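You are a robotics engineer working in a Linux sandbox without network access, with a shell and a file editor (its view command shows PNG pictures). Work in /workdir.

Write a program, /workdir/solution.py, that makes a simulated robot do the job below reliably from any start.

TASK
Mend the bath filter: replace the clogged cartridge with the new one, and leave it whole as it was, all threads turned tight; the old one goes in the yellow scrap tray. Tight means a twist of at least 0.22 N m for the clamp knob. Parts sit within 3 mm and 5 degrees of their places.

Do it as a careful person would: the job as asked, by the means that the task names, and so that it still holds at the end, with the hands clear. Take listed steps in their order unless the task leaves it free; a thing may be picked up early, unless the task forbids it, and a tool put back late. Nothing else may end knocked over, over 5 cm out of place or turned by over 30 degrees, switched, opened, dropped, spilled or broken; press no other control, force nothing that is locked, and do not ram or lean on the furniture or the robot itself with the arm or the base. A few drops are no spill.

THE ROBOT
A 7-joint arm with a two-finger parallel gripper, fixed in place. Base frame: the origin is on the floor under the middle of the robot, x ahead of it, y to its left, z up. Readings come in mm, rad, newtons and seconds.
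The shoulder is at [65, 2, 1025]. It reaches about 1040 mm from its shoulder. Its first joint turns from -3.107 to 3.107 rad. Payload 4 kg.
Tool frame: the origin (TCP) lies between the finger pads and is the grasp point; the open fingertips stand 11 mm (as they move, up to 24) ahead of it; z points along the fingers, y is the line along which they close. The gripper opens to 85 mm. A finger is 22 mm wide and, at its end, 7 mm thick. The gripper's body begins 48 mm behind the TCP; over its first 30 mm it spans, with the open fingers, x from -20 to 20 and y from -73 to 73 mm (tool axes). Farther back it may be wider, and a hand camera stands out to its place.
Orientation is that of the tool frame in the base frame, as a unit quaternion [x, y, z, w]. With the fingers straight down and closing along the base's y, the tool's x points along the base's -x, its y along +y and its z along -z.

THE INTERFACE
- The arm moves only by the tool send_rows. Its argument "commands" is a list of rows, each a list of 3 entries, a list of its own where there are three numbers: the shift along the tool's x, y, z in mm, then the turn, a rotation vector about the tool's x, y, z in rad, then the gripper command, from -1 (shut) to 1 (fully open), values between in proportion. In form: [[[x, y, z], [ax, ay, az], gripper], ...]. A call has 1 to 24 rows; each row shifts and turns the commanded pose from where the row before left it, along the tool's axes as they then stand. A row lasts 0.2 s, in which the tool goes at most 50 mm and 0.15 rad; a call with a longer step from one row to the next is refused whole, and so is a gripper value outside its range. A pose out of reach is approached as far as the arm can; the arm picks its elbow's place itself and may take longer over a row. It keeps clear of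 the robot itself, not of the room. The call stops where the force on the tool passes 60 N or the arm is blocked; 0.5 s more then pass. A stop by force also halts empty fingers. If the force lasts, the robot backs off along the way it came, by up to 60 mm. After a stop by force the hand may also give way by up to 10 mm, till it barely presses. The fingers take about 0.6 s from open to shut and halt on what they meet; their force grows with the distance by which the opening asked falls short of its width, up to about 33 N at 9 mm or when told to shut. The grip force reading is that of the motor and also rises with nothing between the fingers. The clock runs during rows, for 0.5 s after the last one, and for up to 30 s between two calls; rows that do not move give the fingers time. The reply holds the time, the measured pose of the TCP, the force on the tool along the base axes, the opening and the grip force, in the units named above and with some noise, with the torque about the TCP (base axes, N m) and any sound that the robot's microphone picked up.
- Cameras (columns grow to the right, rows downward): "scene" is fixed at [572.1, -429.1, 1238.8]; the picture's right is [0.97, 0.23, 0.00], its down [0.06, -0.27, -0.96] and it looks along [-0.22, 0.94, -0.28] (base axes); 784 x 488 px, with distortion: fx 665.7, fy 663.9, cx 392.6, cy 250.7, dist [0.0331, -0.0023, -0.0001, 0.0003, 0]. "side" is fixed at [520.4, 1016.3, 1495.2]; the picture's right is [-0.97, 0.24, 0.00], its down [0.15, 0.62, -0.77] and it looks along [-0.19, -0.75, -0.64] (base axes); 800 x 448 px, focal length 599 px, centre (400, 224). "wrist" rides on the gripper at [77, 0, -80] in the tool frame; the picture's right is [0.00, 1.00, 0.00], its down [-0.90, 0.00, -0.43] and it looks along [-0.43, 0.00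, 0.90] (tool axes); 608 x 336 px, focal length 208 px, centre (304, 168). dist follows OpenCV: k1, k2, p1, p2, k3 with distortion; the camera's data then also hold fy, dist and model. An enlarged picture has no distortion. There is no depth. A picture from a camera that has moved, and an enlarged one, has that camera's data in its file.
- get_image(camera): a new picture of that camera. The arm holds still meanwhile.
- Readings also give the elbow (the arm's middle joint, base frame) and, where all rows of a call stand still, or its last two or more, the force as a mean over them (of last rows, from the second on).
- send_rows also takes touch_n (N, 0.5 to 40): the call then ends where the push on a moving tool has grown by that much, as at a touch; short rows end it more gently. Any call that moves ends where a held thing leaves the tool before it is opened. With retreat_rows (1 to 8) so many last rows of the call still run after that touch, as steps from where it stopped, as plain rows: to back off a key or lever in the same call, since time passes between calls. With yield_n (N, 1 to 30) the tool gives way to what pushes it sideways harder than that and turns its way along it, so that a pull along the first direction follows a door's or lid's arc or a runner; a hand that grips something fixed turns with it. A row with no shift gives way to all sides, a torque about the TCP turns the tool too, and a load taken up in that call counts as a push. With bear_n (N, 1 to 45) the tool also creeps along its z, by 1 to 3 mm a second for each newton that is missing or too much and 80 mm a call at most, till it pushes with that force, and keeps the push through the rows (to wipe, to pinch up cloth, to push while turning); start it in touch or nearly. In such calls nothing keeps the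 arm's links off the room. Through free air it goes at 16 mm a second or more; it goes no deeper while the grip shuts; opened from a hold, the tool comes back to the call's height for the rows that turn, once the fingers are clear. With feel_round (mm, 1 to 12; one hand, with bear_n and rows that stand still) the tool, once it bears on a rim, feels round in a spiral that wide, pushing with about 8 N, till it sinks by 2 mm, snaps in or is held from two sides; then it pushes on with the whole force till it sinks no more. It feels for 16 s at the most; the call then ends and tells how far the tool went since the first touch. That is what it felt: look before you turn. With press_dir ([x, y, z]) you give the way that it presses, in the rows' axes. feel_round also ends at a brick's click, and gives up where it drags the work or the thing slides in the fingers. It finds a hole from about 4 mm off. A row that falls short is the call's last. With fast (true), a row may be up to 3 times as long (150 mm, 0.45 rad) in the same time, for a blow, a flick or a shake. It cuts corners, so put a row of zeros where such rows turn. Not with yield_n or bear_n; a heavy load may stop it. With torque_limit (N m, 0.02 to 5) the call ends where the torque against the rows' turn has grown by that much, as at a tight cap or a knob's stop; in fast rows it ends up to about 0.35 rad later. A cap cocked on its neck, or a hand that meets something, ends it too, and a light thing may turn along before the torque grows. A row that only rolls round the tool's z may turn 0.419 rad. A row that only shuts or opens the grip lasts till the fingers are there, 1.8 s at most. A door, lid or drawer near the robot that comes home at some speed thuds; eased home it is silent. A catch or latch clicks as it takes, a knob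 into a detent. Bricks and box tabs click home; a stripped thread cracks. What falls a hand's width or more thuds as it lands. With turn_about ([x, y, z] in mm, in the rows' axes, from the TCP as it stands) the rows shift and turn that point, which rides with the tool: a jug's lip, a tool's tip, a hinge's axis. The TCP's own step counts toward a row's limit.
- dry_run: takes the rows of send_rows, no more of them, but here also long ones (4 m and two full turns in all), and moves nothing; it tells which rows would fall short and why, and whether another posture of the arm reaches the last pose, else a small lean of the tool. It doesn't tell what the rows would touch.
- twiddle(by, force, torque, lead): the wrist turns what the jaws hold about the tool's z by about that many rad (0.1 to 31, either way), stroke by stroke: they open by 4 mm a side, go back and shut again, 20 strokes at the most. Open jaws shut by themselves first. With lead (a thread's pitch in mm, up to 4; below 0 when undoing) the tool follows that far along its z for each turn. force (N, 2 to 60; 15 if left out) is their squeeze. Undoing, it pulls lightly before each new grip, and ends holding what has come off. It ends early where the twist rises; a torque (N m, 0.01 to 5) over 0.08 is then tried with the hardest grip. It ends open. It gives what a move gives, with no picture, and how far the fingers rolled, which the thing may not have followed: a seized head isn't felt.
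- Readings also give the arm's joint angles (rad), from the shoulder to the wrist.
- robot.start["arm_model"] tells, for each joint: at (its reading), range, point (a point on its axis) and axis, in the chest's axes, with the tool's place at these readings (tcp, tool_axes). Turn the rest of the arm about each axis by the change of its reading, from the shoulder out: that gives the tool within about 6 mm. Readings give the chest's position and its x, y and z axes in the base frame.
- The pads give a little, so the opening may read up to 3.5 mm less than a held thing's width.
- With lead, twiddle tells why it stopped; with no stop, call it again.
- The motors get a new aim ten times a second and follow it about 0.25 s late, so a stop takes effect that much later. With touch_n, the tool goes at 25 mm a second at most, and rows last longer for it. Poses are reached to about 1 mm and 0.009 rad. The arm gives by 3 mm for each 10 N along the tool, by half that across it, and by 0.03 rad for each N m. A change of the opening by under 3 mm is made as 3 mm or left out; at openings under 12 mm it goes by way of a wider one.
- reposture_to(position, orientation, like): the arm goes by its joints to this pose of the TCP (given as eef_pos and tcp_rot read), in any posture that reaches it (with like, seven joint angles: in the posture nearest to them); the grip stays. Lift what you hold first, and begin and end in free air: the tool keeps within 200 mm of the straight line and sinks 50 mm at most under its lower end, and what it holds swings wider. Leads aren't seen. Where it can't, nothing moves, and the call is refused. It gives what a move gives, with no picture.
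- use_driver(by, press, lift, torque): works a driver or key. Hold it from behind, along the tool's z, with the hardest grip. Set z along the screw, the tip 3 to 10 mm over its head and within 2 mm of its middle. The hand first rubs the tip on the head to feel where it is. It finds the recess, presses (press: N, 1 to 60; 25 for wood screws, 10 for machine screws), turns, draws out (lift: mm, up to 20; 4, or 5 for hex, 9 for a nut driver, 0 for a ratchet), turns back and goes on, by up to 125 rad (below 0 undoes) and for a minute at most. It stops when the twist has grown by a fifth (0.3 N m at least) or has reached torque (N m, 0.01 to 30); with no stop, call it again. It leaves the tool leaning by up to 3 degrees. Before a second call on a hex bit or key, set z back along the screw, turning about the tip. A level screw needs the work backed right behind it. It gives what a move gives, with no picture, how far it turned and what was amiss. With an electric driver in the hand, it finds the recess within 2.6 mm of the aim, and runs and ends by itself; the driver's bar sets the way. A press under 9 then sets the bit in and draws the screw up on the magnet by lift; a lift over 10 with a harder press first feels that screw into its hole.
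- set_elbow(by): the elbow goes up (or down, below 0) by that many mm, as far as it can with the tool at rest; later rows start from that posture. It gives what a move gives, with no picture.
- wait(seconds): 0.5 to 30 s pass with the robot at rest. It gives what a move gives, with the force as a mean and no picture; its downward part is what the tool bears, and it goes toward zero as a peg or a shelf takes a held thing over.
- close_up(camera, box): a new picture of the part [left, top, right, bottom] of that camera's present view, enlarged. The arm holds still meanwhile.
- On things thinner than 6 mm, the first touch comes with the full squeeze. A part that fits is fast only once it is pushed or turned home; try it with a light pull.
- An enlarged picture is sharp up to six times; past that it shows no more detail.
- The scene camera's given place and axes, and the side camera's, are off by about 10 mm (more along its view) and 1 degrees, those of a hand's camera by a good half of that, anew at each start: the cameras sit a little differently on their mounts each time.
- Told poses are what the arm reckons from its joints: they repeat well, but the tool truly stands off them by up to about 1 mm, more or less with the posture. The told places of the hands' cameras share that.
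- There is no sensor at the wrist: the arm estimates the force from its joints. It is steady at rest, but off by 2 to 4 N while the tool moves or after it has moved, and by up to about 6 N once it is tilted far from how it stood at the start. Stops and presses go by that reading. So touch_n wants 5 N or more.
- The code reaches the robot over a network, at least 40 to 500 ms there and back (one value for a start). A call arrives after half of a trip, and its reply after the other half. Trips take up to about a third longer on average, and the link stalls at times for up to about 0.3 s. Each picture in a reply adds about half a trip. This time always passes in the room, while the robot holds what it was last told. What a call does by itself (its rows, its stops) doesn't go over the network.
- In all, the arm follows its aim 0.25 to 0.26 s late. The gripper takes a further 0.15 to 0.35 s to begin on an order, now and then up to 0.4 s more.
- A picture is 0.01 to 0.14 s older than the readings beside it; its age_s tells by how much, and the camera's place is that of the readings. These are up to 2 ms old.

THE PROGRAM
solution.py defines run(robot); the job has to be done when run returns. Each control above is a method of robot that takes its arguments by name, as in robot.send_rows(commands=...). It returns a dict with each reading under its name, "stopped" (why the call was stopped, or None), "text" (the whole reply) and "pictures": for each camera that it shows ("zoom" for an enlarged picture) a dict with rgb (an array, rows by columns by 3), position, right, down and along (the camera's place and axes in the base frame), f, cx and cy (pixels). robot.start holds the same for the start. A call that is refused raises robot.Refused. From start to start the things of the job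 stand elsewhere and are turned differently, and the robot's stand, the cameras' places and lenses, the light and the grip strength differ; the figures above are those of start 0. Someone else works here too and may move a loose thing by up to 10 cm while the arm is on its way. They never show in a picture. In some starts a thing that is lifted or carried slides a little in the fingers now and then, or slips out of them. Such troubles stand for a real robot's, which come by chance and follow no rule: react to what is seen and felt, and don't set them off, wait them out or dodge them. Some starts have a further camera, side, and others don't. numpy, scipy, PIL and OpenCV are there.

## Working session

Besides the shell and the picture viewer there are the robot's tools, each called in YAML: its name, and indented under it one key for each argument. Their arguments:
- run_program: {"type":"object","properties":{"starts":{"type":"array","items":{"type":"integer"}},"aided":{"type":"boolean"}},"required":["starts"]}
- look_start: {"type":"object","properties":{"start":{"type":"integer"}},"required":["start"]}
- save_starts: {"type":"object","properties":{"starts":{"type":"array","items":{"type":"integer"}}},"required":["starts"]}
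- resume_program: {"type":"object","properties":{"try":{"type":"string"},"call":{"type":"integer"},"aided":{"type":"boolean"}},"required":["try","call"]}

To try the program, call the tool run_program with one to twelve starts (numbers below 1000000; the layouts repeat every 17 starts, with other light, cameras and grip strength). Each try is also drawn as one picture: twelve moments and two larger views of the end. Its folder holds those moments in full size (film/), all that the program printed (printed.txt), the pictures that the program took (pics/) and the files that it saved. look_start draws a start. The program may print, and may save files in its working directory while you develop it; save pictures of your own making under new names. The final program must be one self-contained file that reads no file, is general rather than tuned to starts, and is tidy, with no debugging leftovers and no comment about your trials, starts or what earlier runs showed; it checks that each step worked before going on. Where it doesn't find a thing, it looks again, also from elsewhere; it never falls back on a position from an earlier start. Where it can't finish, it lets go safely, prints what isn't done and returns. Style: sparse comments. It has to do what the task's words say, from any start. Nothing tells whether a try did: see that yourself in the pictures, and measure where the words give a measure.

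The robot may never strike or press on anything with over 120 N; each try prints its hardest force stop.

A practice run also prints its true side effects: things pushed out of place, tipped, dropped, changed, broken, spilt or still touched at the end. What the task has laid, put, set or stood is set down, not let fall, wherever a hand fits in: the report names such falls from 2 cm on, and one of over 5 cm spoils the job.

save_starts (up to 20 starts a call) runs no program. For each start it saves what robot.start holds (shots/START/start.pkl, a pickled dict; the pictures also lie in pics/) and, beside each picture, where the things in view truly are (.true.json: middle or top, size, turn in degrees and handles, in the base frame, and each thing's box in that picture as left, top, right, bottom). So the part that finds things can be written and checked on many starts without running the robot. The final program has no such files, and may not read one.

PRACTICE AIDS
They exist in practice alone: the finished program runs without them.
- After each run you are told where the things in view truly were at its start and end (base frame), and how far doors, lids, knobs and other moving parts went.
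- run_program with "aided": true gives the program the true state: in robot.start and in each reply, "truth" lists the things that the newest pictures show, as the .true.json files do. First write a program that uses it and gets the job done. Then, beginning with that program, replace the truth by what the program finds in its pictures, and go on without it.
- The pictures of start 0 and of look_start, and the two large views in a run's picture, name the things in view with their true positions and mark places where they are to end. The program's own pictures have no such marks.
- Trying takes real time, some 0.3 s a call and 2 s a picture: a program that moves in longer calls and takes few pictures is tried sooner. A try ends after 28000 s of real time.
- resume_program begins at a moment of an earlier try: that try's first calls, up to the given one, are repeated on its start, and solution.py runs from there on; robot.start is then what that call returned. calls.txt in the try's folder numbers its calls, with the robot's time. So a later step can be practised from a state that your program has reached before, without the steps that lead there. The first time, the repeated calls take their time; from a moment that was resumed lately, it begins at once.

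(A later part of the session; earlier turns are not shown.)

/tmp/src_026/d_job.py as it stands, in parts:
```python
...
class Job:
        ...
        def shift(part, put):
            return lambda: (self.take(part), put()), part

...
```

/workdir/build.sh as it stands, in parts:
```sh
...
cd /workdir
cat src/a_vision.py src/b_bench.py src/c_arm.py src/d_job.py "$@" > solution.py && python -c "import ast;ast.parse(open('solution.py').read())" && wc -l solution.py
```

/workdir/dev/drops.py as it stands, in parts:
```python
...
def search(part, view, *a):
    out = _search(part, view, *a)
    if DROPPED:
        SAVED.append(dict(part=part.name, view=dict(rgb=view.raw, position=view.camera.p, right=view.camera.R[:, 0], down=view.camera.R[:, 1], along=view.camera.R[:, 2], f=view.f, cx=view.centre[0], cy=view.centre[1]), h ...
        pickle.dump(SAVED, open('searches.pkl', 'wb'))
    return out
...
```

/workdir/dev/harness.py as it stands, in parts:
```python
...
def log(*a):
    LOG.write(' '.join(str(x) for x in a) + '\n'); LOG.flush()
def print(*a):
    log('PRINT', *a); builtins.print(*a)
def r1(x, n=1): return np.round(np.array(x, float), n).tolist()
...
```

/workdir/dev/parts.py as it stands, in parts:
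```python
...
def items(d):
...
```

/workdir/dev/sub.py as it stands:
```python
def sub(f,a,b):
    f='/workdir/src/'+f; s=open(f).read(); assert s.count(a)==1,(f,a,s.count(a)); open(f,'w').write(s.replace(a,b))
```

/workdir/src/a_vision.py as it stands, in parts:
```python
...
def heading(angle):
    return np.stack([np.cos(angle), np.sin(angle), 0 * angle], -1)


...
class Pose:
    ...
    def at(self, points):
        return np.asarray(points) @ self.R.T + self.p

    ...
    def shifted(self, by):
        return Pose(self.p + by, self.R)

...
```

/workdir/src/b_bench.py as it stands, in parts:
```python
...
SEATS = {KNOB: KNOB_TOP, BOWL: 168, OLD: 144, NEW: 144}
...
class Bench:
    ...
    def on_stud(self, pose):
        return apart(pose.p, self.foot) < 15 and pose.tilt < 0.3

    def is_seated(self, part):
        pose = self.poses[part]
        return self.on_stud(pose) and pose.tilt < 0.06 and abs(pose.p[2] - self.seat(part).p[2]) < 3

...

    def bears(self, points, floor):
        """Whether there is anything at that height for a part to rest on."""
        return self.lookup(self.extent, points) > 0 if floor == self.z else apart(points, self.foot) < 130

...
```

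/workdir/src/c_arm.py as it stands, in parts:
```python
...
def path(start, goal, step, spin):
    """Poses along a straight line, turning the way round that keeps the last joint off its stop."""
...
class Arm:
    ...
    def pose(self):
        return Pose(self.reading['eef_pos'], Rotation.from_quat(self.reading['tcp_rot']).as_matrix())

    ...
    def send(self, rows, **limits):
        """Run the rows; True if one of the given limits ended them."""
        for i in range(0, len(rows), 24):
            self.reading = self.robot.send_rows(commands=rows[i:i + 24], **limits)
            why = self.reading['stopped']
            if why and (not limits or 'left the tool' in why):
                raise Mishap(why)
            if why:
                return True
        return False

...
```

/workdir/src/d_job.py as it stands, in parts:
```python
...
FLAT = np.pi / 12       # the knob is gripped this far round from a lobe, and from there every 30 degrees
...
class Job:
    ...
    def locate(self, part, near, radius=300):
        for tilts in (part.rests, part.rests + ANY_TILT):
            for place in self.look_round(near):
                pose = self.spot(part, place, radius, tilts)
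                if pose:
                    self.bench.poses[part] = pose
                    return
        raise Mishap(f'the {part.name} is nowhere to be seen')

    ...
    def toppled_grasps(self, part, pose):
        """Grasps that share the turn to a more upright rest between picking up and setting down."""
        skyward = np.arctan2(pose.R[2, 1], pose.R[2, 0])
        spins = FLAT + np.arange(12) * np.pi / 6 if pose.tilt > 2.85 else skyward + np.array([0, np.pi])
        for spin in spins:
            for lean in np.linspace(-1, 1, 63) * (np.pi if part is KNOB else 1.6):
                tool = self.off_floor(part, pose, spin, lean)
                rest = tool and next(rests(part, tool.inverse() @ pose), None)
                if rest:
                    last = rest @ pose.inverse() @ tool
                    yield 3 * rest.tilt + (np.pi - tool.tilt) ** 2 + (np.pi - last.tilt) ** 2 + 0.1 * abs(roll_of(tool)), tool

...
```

View /tmp/m.png

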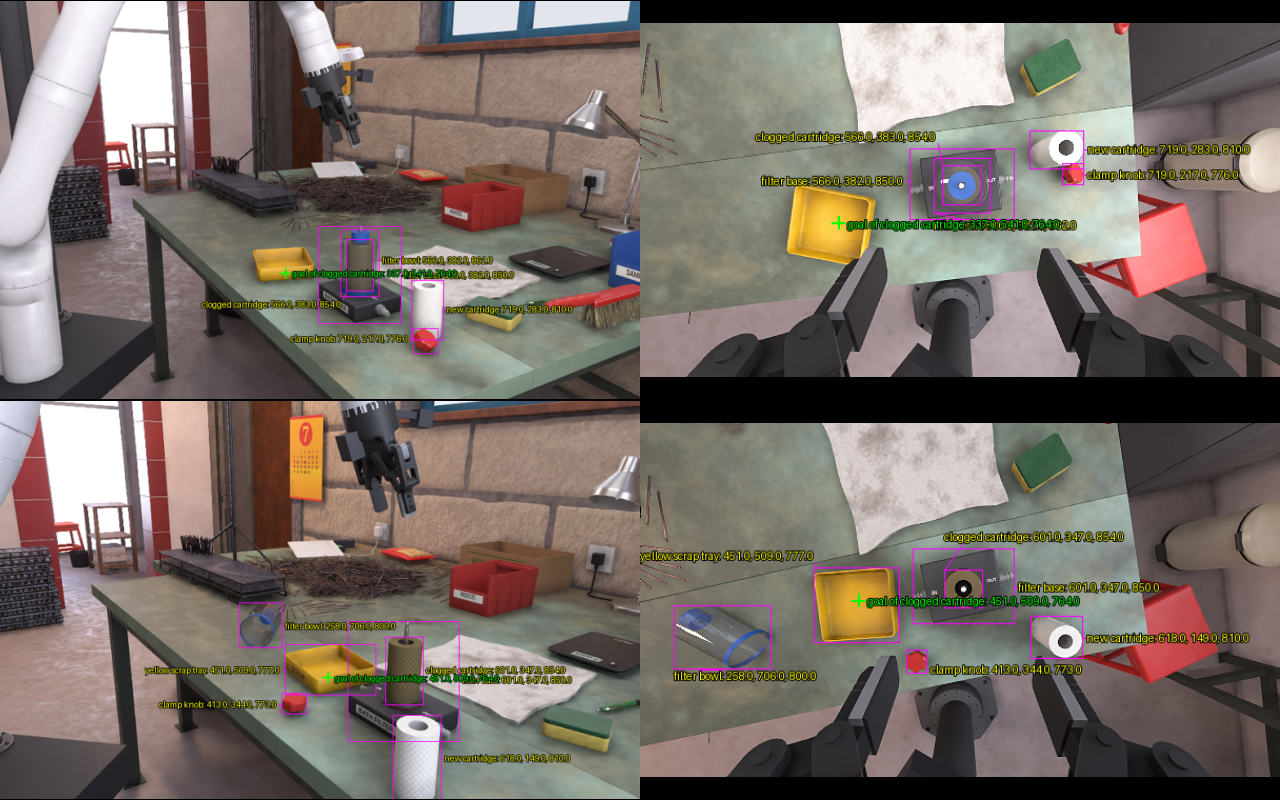

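```bash
cd /workdir && python - <<'E'
import sys; sys.path.insert(0,'dev')
from sub import sub
sub('d_job.py','''        spins = FLAT + np.arange(12) * np.pi / 6 if pose.tilt > 2.85 else skyward + np.array([0, np.pi])
''','''        spins = skyward + np.array([0, np.pi]) if 0.8 < pose.tilt < 2.85 else FLAT + np.arange(12) * np.pi / 6
''')
import glob,re,numpy as np
n=0
for f in sorted(glob.glob('runs/0[123]*/log.txt')):
    L=open(f).read()
    B=[eval(l[5:])[0] for l in L.split('\n') if l.startswith('BASE')]
    tr=re.search(r"TRAY P\[(.*?)\]",L); te=re.findall(r"'yellow scrap tray': \{.*?'(?:centre|top)': (\[.*?\])",L)
    msg=[]
    if B:
        n+=1
        d=np.linalg.norm(np.array(B)-B[0],axis=1).max()
        if d>8: msg.append(('base',d))
    if tr and te:
        d=np.linalg.norm((np.array(eval(tr.group(1)))-eval(te[-1]))[:2])
        if d>15: msg.append(('tray',round(d)))
    if 'DROP' not in L and 'left the tool' not in L:
        msg+=re.findall(r'PRINT Mishap: the (\w+ \w+) (?:has moved|is not where)',L)[:2]
    if msg: print(f,msg)
print(n)
E
```

```text
runs/025_start10/log.txt ['filter bowl']
runs/025_start8/log.txt ['new cartridge']
runs/028_start102/log.txt ['clamp knob']
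runs/028_start106/log.txt ['new cartridge']
runs/031_start211/log.txt ['clamp knob']
60
```

```bash
cd /workdir && python - <<'E'
import sys; sys.path.insert(0,'dev')
from sub import sub
s=open('src/b_bench.py').read()
a=s.index('    def is_seated'); b=s.index('    def bears')
s=s[:a]+'''    def at_seat_height(self, part, pose):
        return pose.tilt < 0.06 and abs(pose.p[2] - self.z - SEATS[part]) < 3

    def is_seated(self, part):
        return self.on_stud(self.poses[part]) and self.at_seat_height(part, self.poses[part])

    def record(self, part, pose):
        """Note a part's pose; one that stands at the height of its seat also tells where the filter is."""
        if self.at_seat_height(part, pose):
            off = (pose.p - self.foot) * [1, 1, 0]
            off *= 1 if np.linalg.norm(off) > 3 else 0.25
            self.poses.update({other: at.shifted(off) for other, at in self.poses.items() if self.on_stud(at)})
            self.foot = self.foot + off
        self.poses[part] = pose

'''+s[b:]
open('src/b_bench.py','w').write(s)
sub('d_job.py','''                    self.bench.poses[part] = pose
                    return
''','''                    return self.bench.record(part, pose)
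''')
open('dev/shift.py','w').write('''

# ================= dev: pretend the filter was moved
import random
_persist2 = Job.persist
COUNT = [0]
def persist2(self, *a):
    COUNT[0] += 1
    rng = random.Random(int(self.arm.cameras['scene']['rgb'].sum()))
    if COUNT[0] == rng.choice([3, 4, 5]):
        b = self.bench; off = rng.uniform(40, 95) * heading(rng.uniform(0, 6.28))
        b.poses.update({k: p.shifted(off) for k, p in b.poses.items() if b.on_stud(p)}); b.foot = b.foot + off
        print('SHIFT', COUNT[0], r1(off))
    return _persist2(self, *a)
Job.persist = persist2
''')
E
./build.sh dev/harness.py dev/shift.py; awk 'length>120{print FILENAME": "FNR": "length}' src/*.py
```

```text
1415 solution.py
src/a_vision.py: 301: 123
src/b_bench.py: 148: 122
src/d_job.py: 230: 126
src/d_job.py: 452: 123
```

run_program:
  starts: [411,412,413,414,415,416,417,418,419,420,421,422]
  aided: true

```text
start 411: the program ran to its end; ended at 687 s after 466 calls; force stops 0; side effects: none; picture: runs/033_start411/film.png
truly, at the start (base frame, mm): new cartridge middle [758.0, 126.0, 810.0], turned 17.0 degrees; filter bowl middle [601.0, 276.0, 862.0], turned -45.0 degrees; clamp knob middle [601.0, 276.0, 941.0], turned -45.0 degrees; clogged cartridge middle [601.0, 276.0, 854.0], turned -45.0 degrees; yellow scrap tray top [370.0, 396.0, 764.0], turned -81.0 degrees; yellow scrap tray middle [370.0, 396.0, 777.0], turned -81.0 degrees
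truly, at the end (base frame, mm): new cartridge middle [602.0, 276.0, 854.0], turned 34.0 degrees; filter bowl middle [602.0, 276.0, 862.0], turned -45.0 degrees; clamp knob middle [601.0, 276.0, 941.0], turned -63.0 degrees; clogged cartridge middle [365.0, 391.0, 814.0], turned -20.0 degrees; yellow scrap tray top [370.0, 396.0, 764.0], turned -81.0 degrees; filter base middle [601.0, 276.0, 850.0], turned -45.0 degrees; yellow scrap tray middle [370.0, 396.0, 777.0], turned -81.0 degrees
SHIFT 5 [63.4, 41.1, 0.0]
Mishap: the clogged cartridge is not where it was.
The filter is mended.

start 412: the program ran to its end; ended at 772 s after 468 calls; force stops 0; side effects: none; picture: runs/033_start412/film.png
truly, at the start (base frame, mm): new cartridge middle [719.0, 283.0, 810.0], turned -82.0 degrees; filter bowl middle [566.0, 382.0, 862.0], turned -45.0 degrees; clamp knob middle [566.0, 382.0, 941.0], turned -45.0 degrees; clogged cartridge middle [566.0, 382.0, 854.0], turned -45.0 degrees; yellow scrap tray top [337.0, 541.0, 764.0], turned -64.0 degrees
truly, at the end (base frame, mm): new cartridge middle [566.0, 382.0, 854.0], turned -68.0 degrees; filter bowl middle [565.0, 381.0, 862.0], turned -46.0 degrees; clamp knob middle [566.0, 382.0, 941.0], turned -64.0 degrees; clogged cartridge middle [334.0, 546.0, 814.0], turned -18.0 degrees; yellow scrap tray top [337.0, 542.0, 764.0], turned -64.0 degrees; filter base middle [566.0, 382.0, 850.0], turned -46.0 degrees
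SHIFT 4 [-17.6, -69.0, 0.0]
Mishap: the filter bowl is not where it was.
The filter is mended.

start 413: the program ran to its end; ended at 630 s after 464 calls; force stops 0; side effects: none; picture: runs/033_start413/film.png
truly, at the start (base frame, mm): new cartridge middle [614.0, 275.0, 810.0], turned 28.0 degrees; filter bowl middle [459.0, 347.0, 862.0], turned -45.0 degrees; clamp knob middle [459.0, 347.0, 941.0], turned -45.0 degrees; clogged cartridge middle [459.0, 347.0, 854.0], turned -45.0 degrees; yellow scrap tray top [279.0, 533.0, 764.0], turned -50.0 degrees
truly, at the end (base frame, mm): new cartridge middle [459.0, 347.0, 854.0], turned 43.0 degrees; filter bowl middle [460.0, 346.0, 862.0], turned -45.0 degrees; clamp knob middle [459.0, 347.0, 941.0], turned -53.0 degrees; clogged cartridge middle [275.0, 535.0, 814.0], turned -17.0 degrees; yellow scrap tray top [279.0, 533.0, 764.0], turned -50.0 degrees; filter base middle [459.0, 347.0, 850.0], turned -45.0 degrees; yellow scrap tray middle [279.0, 533.0, 777.0], turned -50.0 degrees
SHIFT 3 [-49.0, 73.8, 0.0]
Mishap: the clamp knob is not where it was.
The filter is mended.

start 414: the program ran to its end; ended at 621 s after 463 calls; force stops 0; side effects: none; picture: runs/033_start414/film.png
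truly, at the start (base frame, mm): new cartridge middle [502.0, 143.0, 810.0], turned -145.0 degrees; filter bowl middle [424.0, 311.0, 862.0], turned -45.0 degrees; clamp knob middle [424.0, 311.0, 941.0], turned -45.0 degrees; clogged cartridge middle [424.0, 311.0, 854.0], turned -45.0 degrees; yellow scrap tray top [246.0, 440.0, 764.0], turned -30.0 degrees; filter base middle [424.0, 311.0, 850.0], turned -45.0 degrees; yellow scrap tray middle [246.0, 440.0, 777.0], turned -30.0 degrees
truly, at the end (base frame, mm): new cartridge middle [424.0, 311.0, 854.0], turned -124.0 degrees; filter bowl middle [424.0, 310.0, 862.0], turned -44.0 degrees; clamp knob middle [425.0, 310.0, 941.0], turned -52.0 degrees; clogged cartridge middle [244.0, 439.0, 814.0], turned -17.0 degrees; yellow scrap tray top [246.0, 441.0, 764.0], turned -30.0 degrees; filter base middle [425.0, 310.0, 850.0], turned -44.0 degrees; yellow scrap tray middle [246.0, 441.0, 777.0], turned -30.0 degrees
SHIFT 4 [39.5, -29.4, 0.0]
Mishap: the filter bowl is not where it was.
The filter is mended.

start 415: the program ran to its end; ended at 818 s after 470 calls; force stops 0; side effects: none; picture: runs/033_start415/film.png
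truly, at the start (base frame, mm): new cartridge middle [618.0, 149.0, 810.0], turned 115.0 degrees; filter bowl middle [601.0, 347.0, 862.0], turned -45.0 degrees; clamp knob middle [601.0, 347.0, 941.0], turned -45.0 degrees; clogged cartridge middle [601.0, 347.0, 854.0], turned -45.0 degrees; yellow scrap tray top [451.0, 509.0, 764.0], turned -53.0 degrees
truly, at the end (base frame, mm): new cartridge middle [601.0, 347.0, 854.0], turned 133.0 degrees; filter bowl middle [602.0, 348.0, 862.0], turned -45.0 degrees; clamp knob middle [601.0, 347.0, 941.0], turned 122.0 degrees; clogged cartridge middle [449.0, 510.0, 814.0], turned -25.0 degrees; yellow scrap tray top [451.0, 509.0, 764.0], turned -53.0 degrees; filter base middle [601.0, 347.0, 850.0], turned -45.0 degrees; yellow scrap tray middle [451.0, 509.0, 777.0], turned -53.0 degrees
SHIFT 3 [-50.6, -27.2, 0.0]
Mishap: the clamp knob is not where it was.
The filter is mended.

start 416: the program ran to its end; ended at 758 s after 490 calls; force stops 0; side effects: none; picture: runs/033_start416/film.png
truly, at the start (base frame, mm): new cartridge middle [743.0, 295.0, 810.0], turned 153.0 degrees; filter bowl middle [495.0, 453.0, 862.0], turned -45.0 degrees; clamp knob middle [495.0, 453.0, 941.0], turned -45.0 degrees; clogged cartridge middle [495.0, 453.0, 854.0], turned -45.0 degrees; yellow scrap tray top [292.0, 596.0, 764.0], turned -24.0 degrees
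truly, at the end (base frame, mm): new cartridge middle [495.0, 453.0, 854.0], turned 176.0 degrees; filter bowl middle [495.0, 452.0, 862.0], turned -89.0 degrees; clamp knob middle [495.0, 452.0, 941.0], turned -72.0 degrees; clogged cartridge middle [287.0, 601.0, 814.0], turned -27.0 degrees; yellow scrap tray top [292.0, 597.0, 764.0], turned -24.0 degrees; filter base middle [495.0, 452.0, 850.0], turned -45.0 degrees; yellow scrap tray middle [292.0, 597.0, 777.0], turned -24.0 degrees
Mishap: stopped in row 11: the held thing left the tool; the commanded pose is now the measured one.
Mishap: the filter bowl is not where it was.
SHIFT 5 [-15.0, 73.7, 0.0]
Mishap: the clogged cartridge is not where it was.
The filter is mended.

start 417: the program ran to its end; ended at 638 s after 469 calls; force stops 0; side effects: none; picture: runs/033_start417/film.png
truly, at the start (base frame, mm): new cartridge middle [685.0, 102.0, 810.0], turned -43.0 degrees; filter bowl middle [495.0, 240.0, 862.0], turned -45.0 degrees; clamp knob middle [495.0, 240.0, 941.0], turned -45.0 degrees; clogged cartridge middle [495.0, 240.0, 854.0], turned -45.0 degrees; yellow scrap tray top [282.0, 344.0, 764.0], turned -83.0 degrees; yellow scrap tray middle [282.0, 344.0, 777.0], turned -83.0 degrees; filter base middle [495.0, 240.0, 850.0], turned -45.0 degrees
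truly, at the end (base frame, mm): new cartridge middle [493.0, 239.0, 854.0], turned -24.0 degrees; filter bowl middle [493.0, 240.0, 862.0], turned -46.0 degrees; clamp knob middle [494.0, 239.0, 941.0], turned -68.0 degrees; clogged cartridge middle [279.0, 340.0, 814.0], turned -17.0 degrees; yellow scrap tray top [282.0, 344.0, 764.0], turned -83.0 degrees; filter base middle [494.0, 239.0, 850.0], turned -46.0 degrees; yellow scrap tray middle [282.0, 344.0, 777.0], turned -83.0 degrees
SHIFT 5 [47.6, 68.9, 0.0]
Mishap: the clogged cartridge is not where it was.
The filter is mended.

start 418: the program ran to its end; ended at 653 s after 482 calls; force stops 0; side effects: none; picture: runs/033_start418/film.png
truly, at the start (base frame, mm): new cartridge middle [627.0, 190.0, 810.0], turned 149.0 degrees; filter bowl middle [530.0, 417.0, 862.0], turned -45.0 degrees; clamp knob middle [530.0, 417.0, 941.0], turned -45.0 degrees; clogged cartridge middle [530.0, 417.0, 854.0], turned -45.0 degrees; yellow scrap tray top [295.0, 528.0, 764.0], turned -61.0 degrees
truly, at the end (base frame, mm): new cartridge middle [529.0, 416.0, 854.0], turned 173.0 degrees; filter bowl middle [529.0, 417.0, 862.0], turned -46.0 degrees; clamp knob middle [530.0, 416.0, 941.0], turned -80.0 degrees; clogged cartridge middle [294.0, 525.0, 814.0], turned -21.0 degrees; yellow scrap tray top [296.0, 529.0, 764.0], turned -61.0 degrees; filter base middle [530.0, 416.0, 850.0], turned -46.0 degrees; yellow scrap tray middle [296.0, 529.0, 777.0], turned -61.0 degrees
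SHIFT 5 [16.6, 42.9, 0.0]
Mishap: the clogged cartridge is not where it was.
Mishap: the clamp knob is not where it was.
The filter is mended.

start 419: the program ran to its end; ended at 765 s after 490 calls; force stops 0; side effects: none; picture: runs/033_start419/film.png
truly, at the start (base frame, mm): new cartridge middle [791.0, 181.0, 810.0], turned -142.0 degrees; filter bowl middle [601.0, 347.0, 862.0], turned -45.0 degrees; clamp knob middle [601.0, 347.0, 941.0], turned -45.0 degrees; clogged cartridge middle [601.0, 347.0, 854.0], turned -45.0 degrees; yellow scrap tray top [382.0, 490.0, 764.0], turned -67.0 degrees
truly, at the end (base frame, mm): new cartridge middle [600.0, 347.0, 854.0], turned -127.0 degrees; filter bowl middle [601.0, 348.0, 862.0], turned -53.0 degrees; clamp knob middle [601.0, 347.0, 941.0], turned -70.0 degrees; clogged cartridge middle [380.0, 486.0, 814.0], turned -21.0 degrees; yellow scrap tray top [382.0, 490.0, 764.0], turned -67.0 degrees; filter base middle [601.0, 347.0, 850.0], turned -53.0 degrees; yellow scrap tray middle [382.0, 490.0, 777.0], turned -67.0 degrees
SHIFT 4 [83.8, -12.6, 0.0]
Mishap: the filter bowl is not where it was.
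Mishap: the new cartridge is not where it was.
The filter is mended.

start 420: the program ran to its end; ended at 613 s after 492 calls; force stops 0; side effects: none; picture: runs/033_start420/film.png
truly, at the start (base frame, mm): new cartridge middle [708.0, 157.0, 810.0], turned 102.0 degrees; filter bowl middle [530.0, 276.0, 862.0], turned -45.0 degrees; clamp knob middle [530.0, 276.0, 941.0], turned -45.0 degrees; clogged cartridge middle [530.0, 276.0, 854.0], turned -45.0 degrees; yellow scrap tray top [321.0, 417.0, 764.0], turned -63.0 degrees; filter base middle [530.0, 276.0, 850.0], turned -45.0 degrees
truly, at the end (base frame, mm): new cartridge middle [530.0, 274.0, 854.0], turned 114.0 degrees; filter bowl middle [530.0, 275.0, 862.0], turned -52.0 degrees; clamp knob middle [530.0, 275.0, 941.0], turned 115.0 degrees; clogged cartridge middle [322.0, 416.0, 814.0], turned -17.0 degrees; yellow scrap tray top [321.0, 417.0, 764.0], turned -63.0 degrees; filter base middle [530.0, 275.0, 850.0], turned -46.0 degrees; yellow scrap tray middle [321.0, 417.0, 777.0], turned -63.0 degrees
SHIFT 5 [-74.7, -11.3, 0.0]
Mishap: the clogged cartridge is not where it was.
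Mishap: the filter bowl is not where it was.
The filter is mended.

start 421: the program ran to its end; ended at 768 s after 477 calls; force stops 0; side effects: none; picture: runs/033_start421/film.png
truly, at the start (base frame, mm): new cartridge middle [785.0, 202.0, 810.0], turned 177.0 degrees; filter bowl middle [636.0, 311.0, 862.0], turned -45.0 degrees; clamp knob middle [636.0, 311.0, 941.0], turned -45.0 degrees; clogged cartridge middle [636.0, 311.0, 854.0], turned -45.0 degrees; yellow scrap tray top [418.0, 492.0, 764.0], turned -40.0 degrees
truly, at the end (base frame, mm): new cartridge middle [635.0, 312.0, 854.0], turned -170.0 degrees; filter bowl middle [635.0, 311.0, 862.0], turned -43.0 degrees; clamp knob middle [636.0, 311.0, 941.0], turned -57.0 degrees; clogged cartridge middle [412.0, 496.0, 814.0], turned -18.0 degrees; yellow scrap tray top [418.0, 493.0, 764.0], turned -40.0 degrees; filter base middle [636.0, 311.0, 850.0], turned -45.0 degrees
SHIFT 4 [44.9, -35.6, 0.0]
Mishap: the filter bowl is not where it was.
The filter is mended.

start 422: the program ran to its end; ended at 789 s after 533 calls; force stops 0; side effects: none; picture: runs/033_start422/film.png
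truly, at the start (base frame, mm): new cartridge middle [758.0, 262.0, 810.0], turned -86.0 degrees; filter bowl middle [566.0, 382.0, 862.0], turned -45.0 degrees; clamp knob middle [566.0, 382.0, 941.0], turned -45.0 degrees; clogged cartridge middle [566.0, 382.0, 854.0], turned -45.0 degrees; yellow scrap tray top [362.0, 562.0, 764.0], turned -39.0 degrees
truly, at the end (base frame, mm): 
SHIFT 4 [-50.7, 62.4, 0.0]
Mishap: the filter bowl is not where it was.
Mishap: stopped in row 5: the held thing left the tool; the commanded pose is now the measured one.
The filter is mended.
```

```bash
cd /workdir; ls; cat build.sh; wc -l src/*.py; ls runs 2>/dev/null | tail -5; ls -d */ 
```

```text
build.sh
dev
ls_starts.py
pics
runs
shots
solution.py
src
start0
#!/bin/bash
cd /workdir
cat src/a_vision.py src/b_bench.py src/c_arm.py src/d_job.py "$@" > solution.py && python -c "import ast;ast.parse(open('solution.py').read())" && wc -l solution.py
  414 src/a_vision.py
  154 src/b_bench.py
  162 src/c_arm.py
  594 src/d_job.py
 1324 total
033_start418
033_start419
033_start420
033_start421
033_start422
dev/
pics/
runs/
shots/
src/
start0/
```

```bash
cd /workdir; cat src/a_vision.py
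```

```text
"""Mend the bath filter: knob off, bowl off, swap the cartridge, bowl on, knob tight.

Lengths are in mm, angles in rad. A part's frame lies in the middle of its top face, z along its axis.
"""
from contextlib import suppress
from dataclasses import dataclass
from functools import lru_cache

import cv2
import numpy as np
from scipy.spatial.transform import Rotation

UP = np.array([0.0, 0.0, 1.0])


# ---------------------------------------------------------------- geometry

def turn(vector):
    return Rotation.from_rotvec(vector).as_matrix()


def unit(v):
    return v / np.maximum(np.linalg.norm(v, axis=-1, keepdims=True), 1e-9)


def heading(angle):
    return np.stack([np.cos(angle), np.sin(angle), 0 * angle], -1)


def wrap(angle, period=2 * np.pi):
    return (angle + period / 2) % period - period / 2


def apart(a, b):
    return np.linalg.norm((a - b)[..., :2], axis=-1)


def swing(a, b):
    """The shortest rotation that takes direction a to direction b."""
    normal = np.cross(a, b)
    return turn(unit(normal) * np.arctan2(np.linalg.norm(normal), a @ b))


class Pose:
    def __init__(self, p, R=np.eye(3)):
        self.p, self.R = np.array(p, float), np.array(R, float)

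    def __matmul__(self, other):
        return Pose(self.at(other.p), self.R @ other.R)

    def at(self, points):
        return np.asarray(points) @ self.R.T + self.p

    def local(self, points):
        return (points - self.p) @ self.R

    def inverse(self):
        return Pose(-self.p @ self.R, self.R.T)

    def shifted(self, by):
        return Pose(self.p + by, self.R)

    def nudged(self, twist):
        return self @ Pose(twist[:3], turn(twist[3:6]))

    def is_near(self, other, distance, angle):
        return (np.linalg.norm(other.p - self.p) < distance
                and Rotation.from_matrix(other.R @ self.R.T).magnitude() < angle)

    @property
    def axis(self):
        return self.R[:, 2]

    @property
    def tilt(self):
        return np.arccos(np.clip(self.R[2, 2], -1, 1))


# ---------------------------------------------------------------- the parts

@dataclass(frozen=True)
class Part:
    name: str
    colour: str
    height: float
    drums: tuple      # visible cylinders: (radius, top, bottom)
    bores: tuple      # visible holes: (radius, z)
    solid: tuple      # outer profile: (radius, z)
    width: float      # where it is gripped
    grip: float       # depth of the pads under the top face
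    rests: tuple      # tilts at which it can lie
    reversible: bool = False

    @property
    def radius(self):
        return self.drums[0][0]

    def rise(self, tilt):
        """Height of the top's middle over the part's lowest point."""
        return max(r * np.sin(tilt) - z * np.cos(tilt) for r, z in self.solid)

    def middle(self, pose):
        return pose.at([0, 0, -self.height / 2])

    def reversed(self, pose):
        return pose.nudged([0, 0, -self.height, np.pi, 0, 0])

    def hull(self):
        ring = heading(np.linspace(0, 2 * np.pi, 12, endpoint=False))
        return np.vstack([r * ring + z * UP for r, z in self.solid])


KNOB = Part('clamp knob', 'red', 26, ((21, -2, -18),), (),
            ((21, 0), (21, -19), (10, -26)), 42, 12, (0, 0.59, np.pi / 2, np.pi))
BOWL = Part('filter bowl', 'blue', 132, ((19, 0, -20), (41.6, -124, -131.3)), ((4.7, 0),),
            ((19, 0), (41.5, -22), (41.5, -132)), 38, 6, (0, np.pi / 2))
OLD, NEW = (Part(name, colour, 100, ((28, 0, -99.5),), ((12.85, 0), (12.85, -99.5)),
                 ((28, 0), (28, -100)), 56, 16, (0, np.pi / 2), True)
            for name, colour in (('clogged cartridge', 'brown'), ('new cartridge', 'white')))


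def lobed_rings():
    a = np.linspace(0, 2 * np.pi, 360, endpoint=False)
    ring = 21.05 * (1 + 0.07 * np.cos(6 * a))[:, None] * heading(a)
    return np.vstack([0.82 * ring, ring - 3.9 * UP, ring - 18.2 * UP])


KNOB_POINTS = lobed_rings()


def outline(part, eyes, count):
    """Edge points, their tangents and their visibility, for each eye given in the part's frame."""
    ring = heading(np.linspace(0, 2 * np.pi, count, endpoint=False))
    along = np.cross(UP, ring)
    points, tangents, seen = [], [], []

    def add(P, T, visible):
        shape = (len(eyes), P.shape[-2])
        points.append(np.broadcast_to(P, shape + (3,)))
        tangents.append(np.broadcast_to(T, shape + (3,)))
        seen.append(np.broadcast_to(visible, shape))

    height, out = eyes[:, 2:], np.linalg.norm(eyes[:, :2], axis=1, keepdims=True)
    bearing = np.arctan2(eyes[:, 1:2], eyes[:, :1])
    for radius, top, bottom in part.drums:
        facing = eyes @ ring.T > radius
        add(radius * ring + top * UP, along, facing | (height > top))
        add(radius * ring + bottom * UP, along, facing | (height < bottom))
        z = np.linspace(top, bottom, int(count * (top - bottom) / (6 * radius)) + 2)[1:-1]
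        for side in (-1, 1):
            flank = bearing + side * np.arccos(np.minimum(radius / np.maximum(out, 1e-6), 1))
            add(radius * heading(flank) + z[:, None] * UP, UP, out > 1.3 * radius)
    for radius, z in part.bores:
        add(radius * ring[::2] + z * UP, along[::2], height > 15 if z == 0 else height < z - 15)
    return np.concatenate(points, 1), np.concatenate(tangents, 1), np.concatenate(seen, 1)


# ---------------------------------------------------------------- pictures

def sample(image, pixels):
    flat = pixels.reshape(-1, 2).astype(np.float32)
    padded = np.pad(flat, ((0, -len(flat) % 1024), (0, 0))).reshape(-1, 1024, 2)
    values = cv2.remap(image, padded, None, cv2.INTER_LINEAR, borderMode=cv2.BORDER_REPLICATE)
    return values.reshape((-1,) + image.shape[2:])[:len(flat)].reshape(pixels.shape[:-1] + image.shape[2:])


def ramp(x, low, high):
    return np.clip((x - low) / (high - low), 0, 1).astype(np.float32)


def fingertip(opening):
    """How far the fingertips stand ahead of the TCP."""
    return np.interp(opening, [0, 20, 40, 56, 70, 85], [24, 23.7, 22, 19.5, 16, 11])


class Lens:
    def __init__(self, camera, picture):
        self.camera, self.f = camera, picture['f']
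        self.centre, self.size = np.array([picture['cx'], picture['cy']]), np.array(picture['rgb'].shape[1::-1])

    def project(self, points, camera=None):
        q = (camera or self.camera).local(points)
        return q[..., :2] / np.maximum(q[..., 2:], 1) * self.f + self.centre - 0.5

    def at_depth(self, pixel, depth):
        return self.camera.at(np.r_[(pixel + 0.5 - self.centre) / self.f, 1] * depth)

    def scale(self, points):
        """Pixels per mm."""
        return self.f / np.maximum(self.camera.local(points)[..., 2], 1)

    def frames(self, pixels):
        return np.all((pixels > 2) & (pixels < self.size - 3), -1)

    def box(self, point, radius):
        """The part of the picture that shows a ball round the point."""
        half = self.size / 2 * np.clip(2 * radius * self.scale(point) / self.size[1], 1 / 6, 0.98)
        middle = np.clip(self.project(point), half, self.size - half)
        return [int(x) for x in np.r_[middle - half, middle + half]]


def camera_of(picture):
    axes = np.array([picture['right'], picture['down'], picture['along']]).T
    return Pose(picture['position'], Rotation.from_matrix(axes).as_matrix())


class View(Lens):
    """A picture with its camera; for the wrist camera also the hand that is in it."""

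    def __init__(self, picture, mount=np.zeros(6), gains=1.0, hand=None, opening=85.0):
        self.told = camera_of(picture)
        super().__init__(self.told.nudged(mount), picture)
        self.hand, self.opening = hand, opening
        self.rgb = cv2.GaussianBlur(np.float32(np.minimum(gains * picture['rgb'], 255)), (0, 0), 1.0)
        r, g, b = cv2.split(np.log(self.rgb + 10))
        self.light, self.green, self.warm = (r + g + b) / 3, g - (r + b) / 2, r - b

    def shows(self, points):
        """Which points are in the picture and not behind a finger."""
        inside = self.frames(self.project(points))
        if self.hand is not None:
            eye, q = self.hand.local(self.camera.p), self.hand.local(points)
            for x in (12, 4, -4, -12):
                share = (eye[0] - x) / np.maximum(eye[0] - q[..., 0], 1e-3)
                back = fingertip(self.opening) + 2 - (eye[2] + share * (q[..., 2] - eye[2]))
                out = abs(eye[1] + share * (q[..., 1] - eye[1])) - self.opening / 2
                inside &= ~((share < 1) & (back > 0) & (out > -1) & (out < 10 + 0.6 * back))
        return inside

    def likeness(self, colour):
        green, warm = self.green, self.warm
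        if colour == 'red':
            return ramp(-green, 0.08, 0.2) * ramp(warm, 0.15, 0.35)
        if colour == 'blue':
            return ramp(-warm, 0.15, 0.35)
        if colour == 'yellow':
            return ramp(green, 0.2, 0.35) * ramp(warm, 0.6, 0.9)
        if colour == 'brown':
            return ramp(warm, 0.25, 0.4) * ramp(green, -0.06, -0.02) * ramp(-green, -0.25, -0.17)
        grey = ramp(-abs(green + 0.01), -0.07, -0.04) * ramp(-abs(warm - 0.03), -0.25, -0.15)
        return grey * ramp(self.light, 4.2, 4.9)

    def contrast(self, colour):
        """Channels in which the edges of a thing of that colour stand out, against the local brightness."""
        mix = {'red': [[0.8, -0.8, 0], [0, 0, 0], [0, 0, 0]],
               'blue': [[0.2, 0.2, 0.2], [-1.2, 0, 1.2], [0, 0, 0]],
               'brown': [[0.33, 0.33, 0.33], [-1, 2, -1], [1, 0, -1]],
               'white': [[0.33, 0.33, 0.33], [-2, 4, -2], [0.7, 0, -0.7]]}[colour]
        return cv2.merge([*cv2.split(self.rgb @ np.float32(mix).T), self.rgb.mean(-1) + 10])


# ---------------------------------------------------------------- fitting parts to pictures

def normals_at(view, points, tangents):
    d = unit(view.project(points + 0.2 * tangents) - view.project(points))
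    return np.stack([d[..., 1], -d[..., 0]], -1)


def knob_edges(pose, view):
    """The knob's outermost points in each direction; side-on, they are spread along its straight edges."""
    normals = heading(np.linspace(0, 2 * np.pi, 121))[:, :2]
    points = KNOB_POINTS[np.argmax(view.project(pose.at(KNOB_POINTS)) @ normals.T, 0)]
    if abs(unit(view.camera.p - pose.p) @ pose.axis) > 0.5:
        return points[1:], normals[1:]
    along = np.r_[0, np.cumsum(np.linalg.norm(np.diff(view.project(pose.at(points)), axis=0), axis=1))]
    even = np.linspace(0, along[-1], 121)[1:]
    return np.stack([np.interp(even, along, c) for c in points.T], -1), normals[np.searchsorted(along, even)]


def expected_edges(part, pose, view):
    if part is KNOB:
        points, normals = knob_edges(pose, view)
    else:
        points, tangents, seen = (a[0] for a in outline(part, pose.local(view.camera.p)[None], 72))
        points = points[seen]
        normals = normals_at(view, pose.at(points), tangents[seen] @ pose.R.T)
    shown = view.shows(pose.at(points))
    return points[shown], normals[shown]


def nearest_edges(image, pixels, normals, span):
    """The offset along each normal of the best edge within span pixels, and its strength."""
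    steps = np.arange(-np.ceil(span) - 2, np.ceil(span) + 3)
    across = normals[:, ::-1] * [1, -1]
    line = pixels[:, None] + steps[:, None] * normals[:, None]
    profile = np.mean([sample(image, line + k * across[:, None]) for k in (-1.5, 0, 1.5)], 0)
    slope = np.linalg.norm(profile[:, 2:, :3] - profile[:, :-2, :3], axis=-1) / profile[..., 3].mean(1)[:, None]
    left, mid, right = slope[:, :-2], slope[:, 1:-1], slope[:, 2:]
    merit = np.sqrt(np.minimum(mid, 0.4)) * np.exp(-(steps[2:-2] / span) ** 2) * ((mid >= left) & (mid > right))
    best = np.arange(len(pixels)), merit.argmax(1)
    peak = (right - left)[best] / np.maximum(2 * (2 * mid - left - right)[best], 1e-6)
    return steps[2:-2][best[1]] + np.clip(peak, -0.5, 0.5), ramp(mid[best], 0.015, 0.08) * (merit[best] > 0)


def refine(part, pose, views, slack=(20, 0.3), spans=(5, 3, 1.5, 0.8, 0.6), calibrate=False):
    """Fit the pose to the edges in the views; slack is how far (mm, rad) it may stray from the guess.

    Returns the pose, the share of its outline that lies on edges, and the camera's mounting error.
    """
    images = [view.contrast(part.colour) for view in views]
    prior = np.array([slack[0]] * 3 + [slack[1]] * 2 + [1 if part is KNOB else 1e-4] + ([10] * 3 + [0.02] * 3) * calibrate)
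    x, share, stiffness = np.zeros(len(prior)), 0.0, np.diag(3 / prior ** 2)
    if part is KNOB and abs(pose.axis[2]) < 0.3:    # on its rim, the knob's size tells little about its range
        sight = unit(pose.local(views[0].camera.p))
        stiffness[:3, :3] += 100 * np.outer(sight, sight)
    for span in spans:
        now, found = pose.nudged(x), []
        for view, image in zip(views, images):
            if calibrate:
                view.camera = view.told.nudged(x[6:])
            points, normals = expected_edges(part, now, view)
            if len(points) < 12:
                return pose, 0.0, x[6:]
            pixels, scale = view.project(now.at(points)), float(view.scale(now.p))
            offsets, strength = nearest_edges(image, pixels, normals, max(span * scale, 2))
            tolerance = max(span * scale / 3, 0.6)
            found.append((view, points, normals, np.sum(pixels * normals, 1) + offsets, strength, tolerance))

        def misses(x):
            moved = pose.nudged(x)
            return [(np.sum(view.project(moved.at(points), view.told.nudged(x[6:]) if calibrate else None)
                            * normals, 1) - target) / tolerance
                    for view, points, normals, target, _, tolerance in found]

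        strengths = np.concatenate([f[4] for f in found])
        for _ in range(4):
            miss = np.concatenate(misses(x))
            weight = strengths / (1 + miss ** 2)
            J = np.stack([(np.concatenate(misses(x + 1e-4 * e)) - miss) / 1e-4 for e in np.eye(len(x))], 1)
            x = x - np.linalg.solve(J.T * weight @ J + stiffness, J.T * weight @ miss + stiffness @ x)
        share = np.mean(strengths * (abs(np.concatenate(misses(x))) < 1.5))
    return pose.nudged(x), share, x[6:]


def colour_match(part, view, tops, turns):
    """How well the picture's colours suit each of many poses; the knob's dark boss tells its two faces apart."""
    radius, top, bottom = part.drums[0]
    ring = heading(np.linspace(0, 2 * np.pi, 8, endpoint=False))
    body = np.vstack([0.72 * radius * ring + (top + share * (bottom - top)) * UP for share in (0.02, 0.3, 0.85)])
    points = body @ turns.transpose(0, 2, 1) + tops[:, None]
    likeness, shown = view.likeness(part.colour), view.shows(points)
    match = np.sum(sample(likeness, view.project(points)) * shown, 1) / np.maximum(shown.sum(1), 8)
    if part is not KNOB:
        return match
    boss = 6.5 * ring - 24 * UP
    sight = (view.camera.p - tops[:, None]) @ turns - boss
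    hidden = (sight[..., 2] > 0) & (apart(boss * sight[..., 2:], -6 * sight) < radius * sight[..., 2])
    pixels = view.project(boss @ turns.transpose(0, 2, 1) + tops[:, None])
    darker = np.median(sample(view.light, view.project(points)), 1)[:, None] - sample(view.light, pixels)
    red = sample(likeness, pixels)
    return match * np.sqrt(np.where(hidden, red, (1 - red) * ramp(darker, -0.4, 0)).mean(1))


def scores(part, view, tops, turns, blur):
    """How well the picture's edges and colours suit each of many poses."""
    sigma = max(0.7, blur * float(view.scale(tops.mean(0))))
    image = cv2.GaussianBlur(view.contrast(part.colour), (0, 0), sigma)
    dy, dx = (d[..., :3] * (2 + 2 * sigma) / image[..., 3:] for d in np.gradient(image, axis=(0, 1)))
    tensor = cv2.merge([np.sum(a * b, -1) for a, b in ((dx, dx), (dx, dy), (dy, dy))])
    result = []
    for i in range(0, len(tops), 2000):
        p, R = tops[i:i + 2000, None], turns[i:i + 2000].transpose(0, 2, 1)
        points, tangents, seen = outline(part, ((view.camera.p - p) @ R.transpose(0, 2, 1))[:, 0], 24)
        points = points @ R + p
        pixels = view.project(points)
        nx, ny = np.moveaxis(normals_at(view, points, tangents @ R), -1, 0)
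        xx, xy, yy = np.moveaxis(sample(tensor, pixels), -1, 0)
        across = np.maximum(xx * nx * nx + 2 * xy * nx * ny + yy * ny * ny, 0)
        edge = ramp(np.sqrt(across), 0.03, 0.3) * (across / (xx + yy + 1e-6)) ** 2 * view.frames(pixels)
        colour = colour_match(part, view, tops[i:i + 2000], turns[i:i + 2000])
        result.append(np.sum(edge * seen, 1) / seen.sum(1) * colour ** 2)
    return np.concatenate(result)


def verified(part, pose, view, slack=(20, 0.2), span=5):
    """The refined pose and its merit, which is 0 if the picture doesn't bear it out."""
    spins = (0, 0.35, -0.35) if part is KNOB else (0,)
    pose, share, _ = max((refine(part, pose.nudged([0, 0, 0, 0, 0, spin]), [view], slack, (span, 3, 1.5, 0.8, 0.6))
                          for spin in spins), key=lambda fit: fit[1])
    colour = colour_match(part, view, pose.p[None], pose.R[None])[0]
    return pose, share * colour * (share > 0.5 and colour > 0.5)


def search(part, view, near, radius, floors, tilts, possible):
    """The best pose of the part at rest on any of the floors within the radius (or None), and its merit."""
    depth = (part.drums[0][1] + part.drums[0][2]) / 2
    steps = np.arange(-radius, radius + 1, 4.0)
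    grid = np.stack(np.meshgrid(steps, steps, [0]), -1).reshape(-1, 3)
    grid = grid[np.linalg.norm(grid, axis=1) <= radius] + near * [1, 1, 0]
    side = int(part.radius * view.scale(np.r_[near[:2], floors[0] + 30])) | 1
    patches = cv2.blur(view.likeness(part.colour), (side, side))
    tops, turns = [], []
    for floor in floors:
        for tilt in tilts:
            middles = grid + (floor + part.rise(tilt) + depth * np.cos(tilt)) * UP
            pixels = view.project(middles)
            middles = middles[(sample(patches, pixels) > 0.3) & view.frames(pixels)]
            for way in np.radians(np.arange(0, 180 if part.reversible else 360, 12)) if 0 < tilt < 3 else [0.0]:
                R = turn(way * UP) @ turn([0, tilt, 0])
                found = middles - depth * R[:, 2]
                tops.append(found[possible(found - part.height / 2 * R[:, 2], floor)])
                turns.append(np.broadcast_to(R, (len(tops[-1]), 3, 3)))
    tops, turns = np.concatenate(tops), np.concatenate(turns)
    rating = scores(part, view, tops, turns, 2.0) if len(tops) else np.zeros(1)
    best, merit, least = None, 0, max(0.06, 0.4 * rating.max())
    for _ in range(8):
        i = rating.argmax()
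        if rating[i] < least:
            break
        pose, value = verified(part, Pose(tops[i], turns[i]), view, (4, 0.15), 4)
        if value > merit + 0.02:
            best, merit = pose, value
        rating[(np.linalg.norm(tops - tops[i], axis=1) < 12) & (turns[:, :, 2] @ turns[i, :, 2] > 0.85)] = 0
    return best, merit
```

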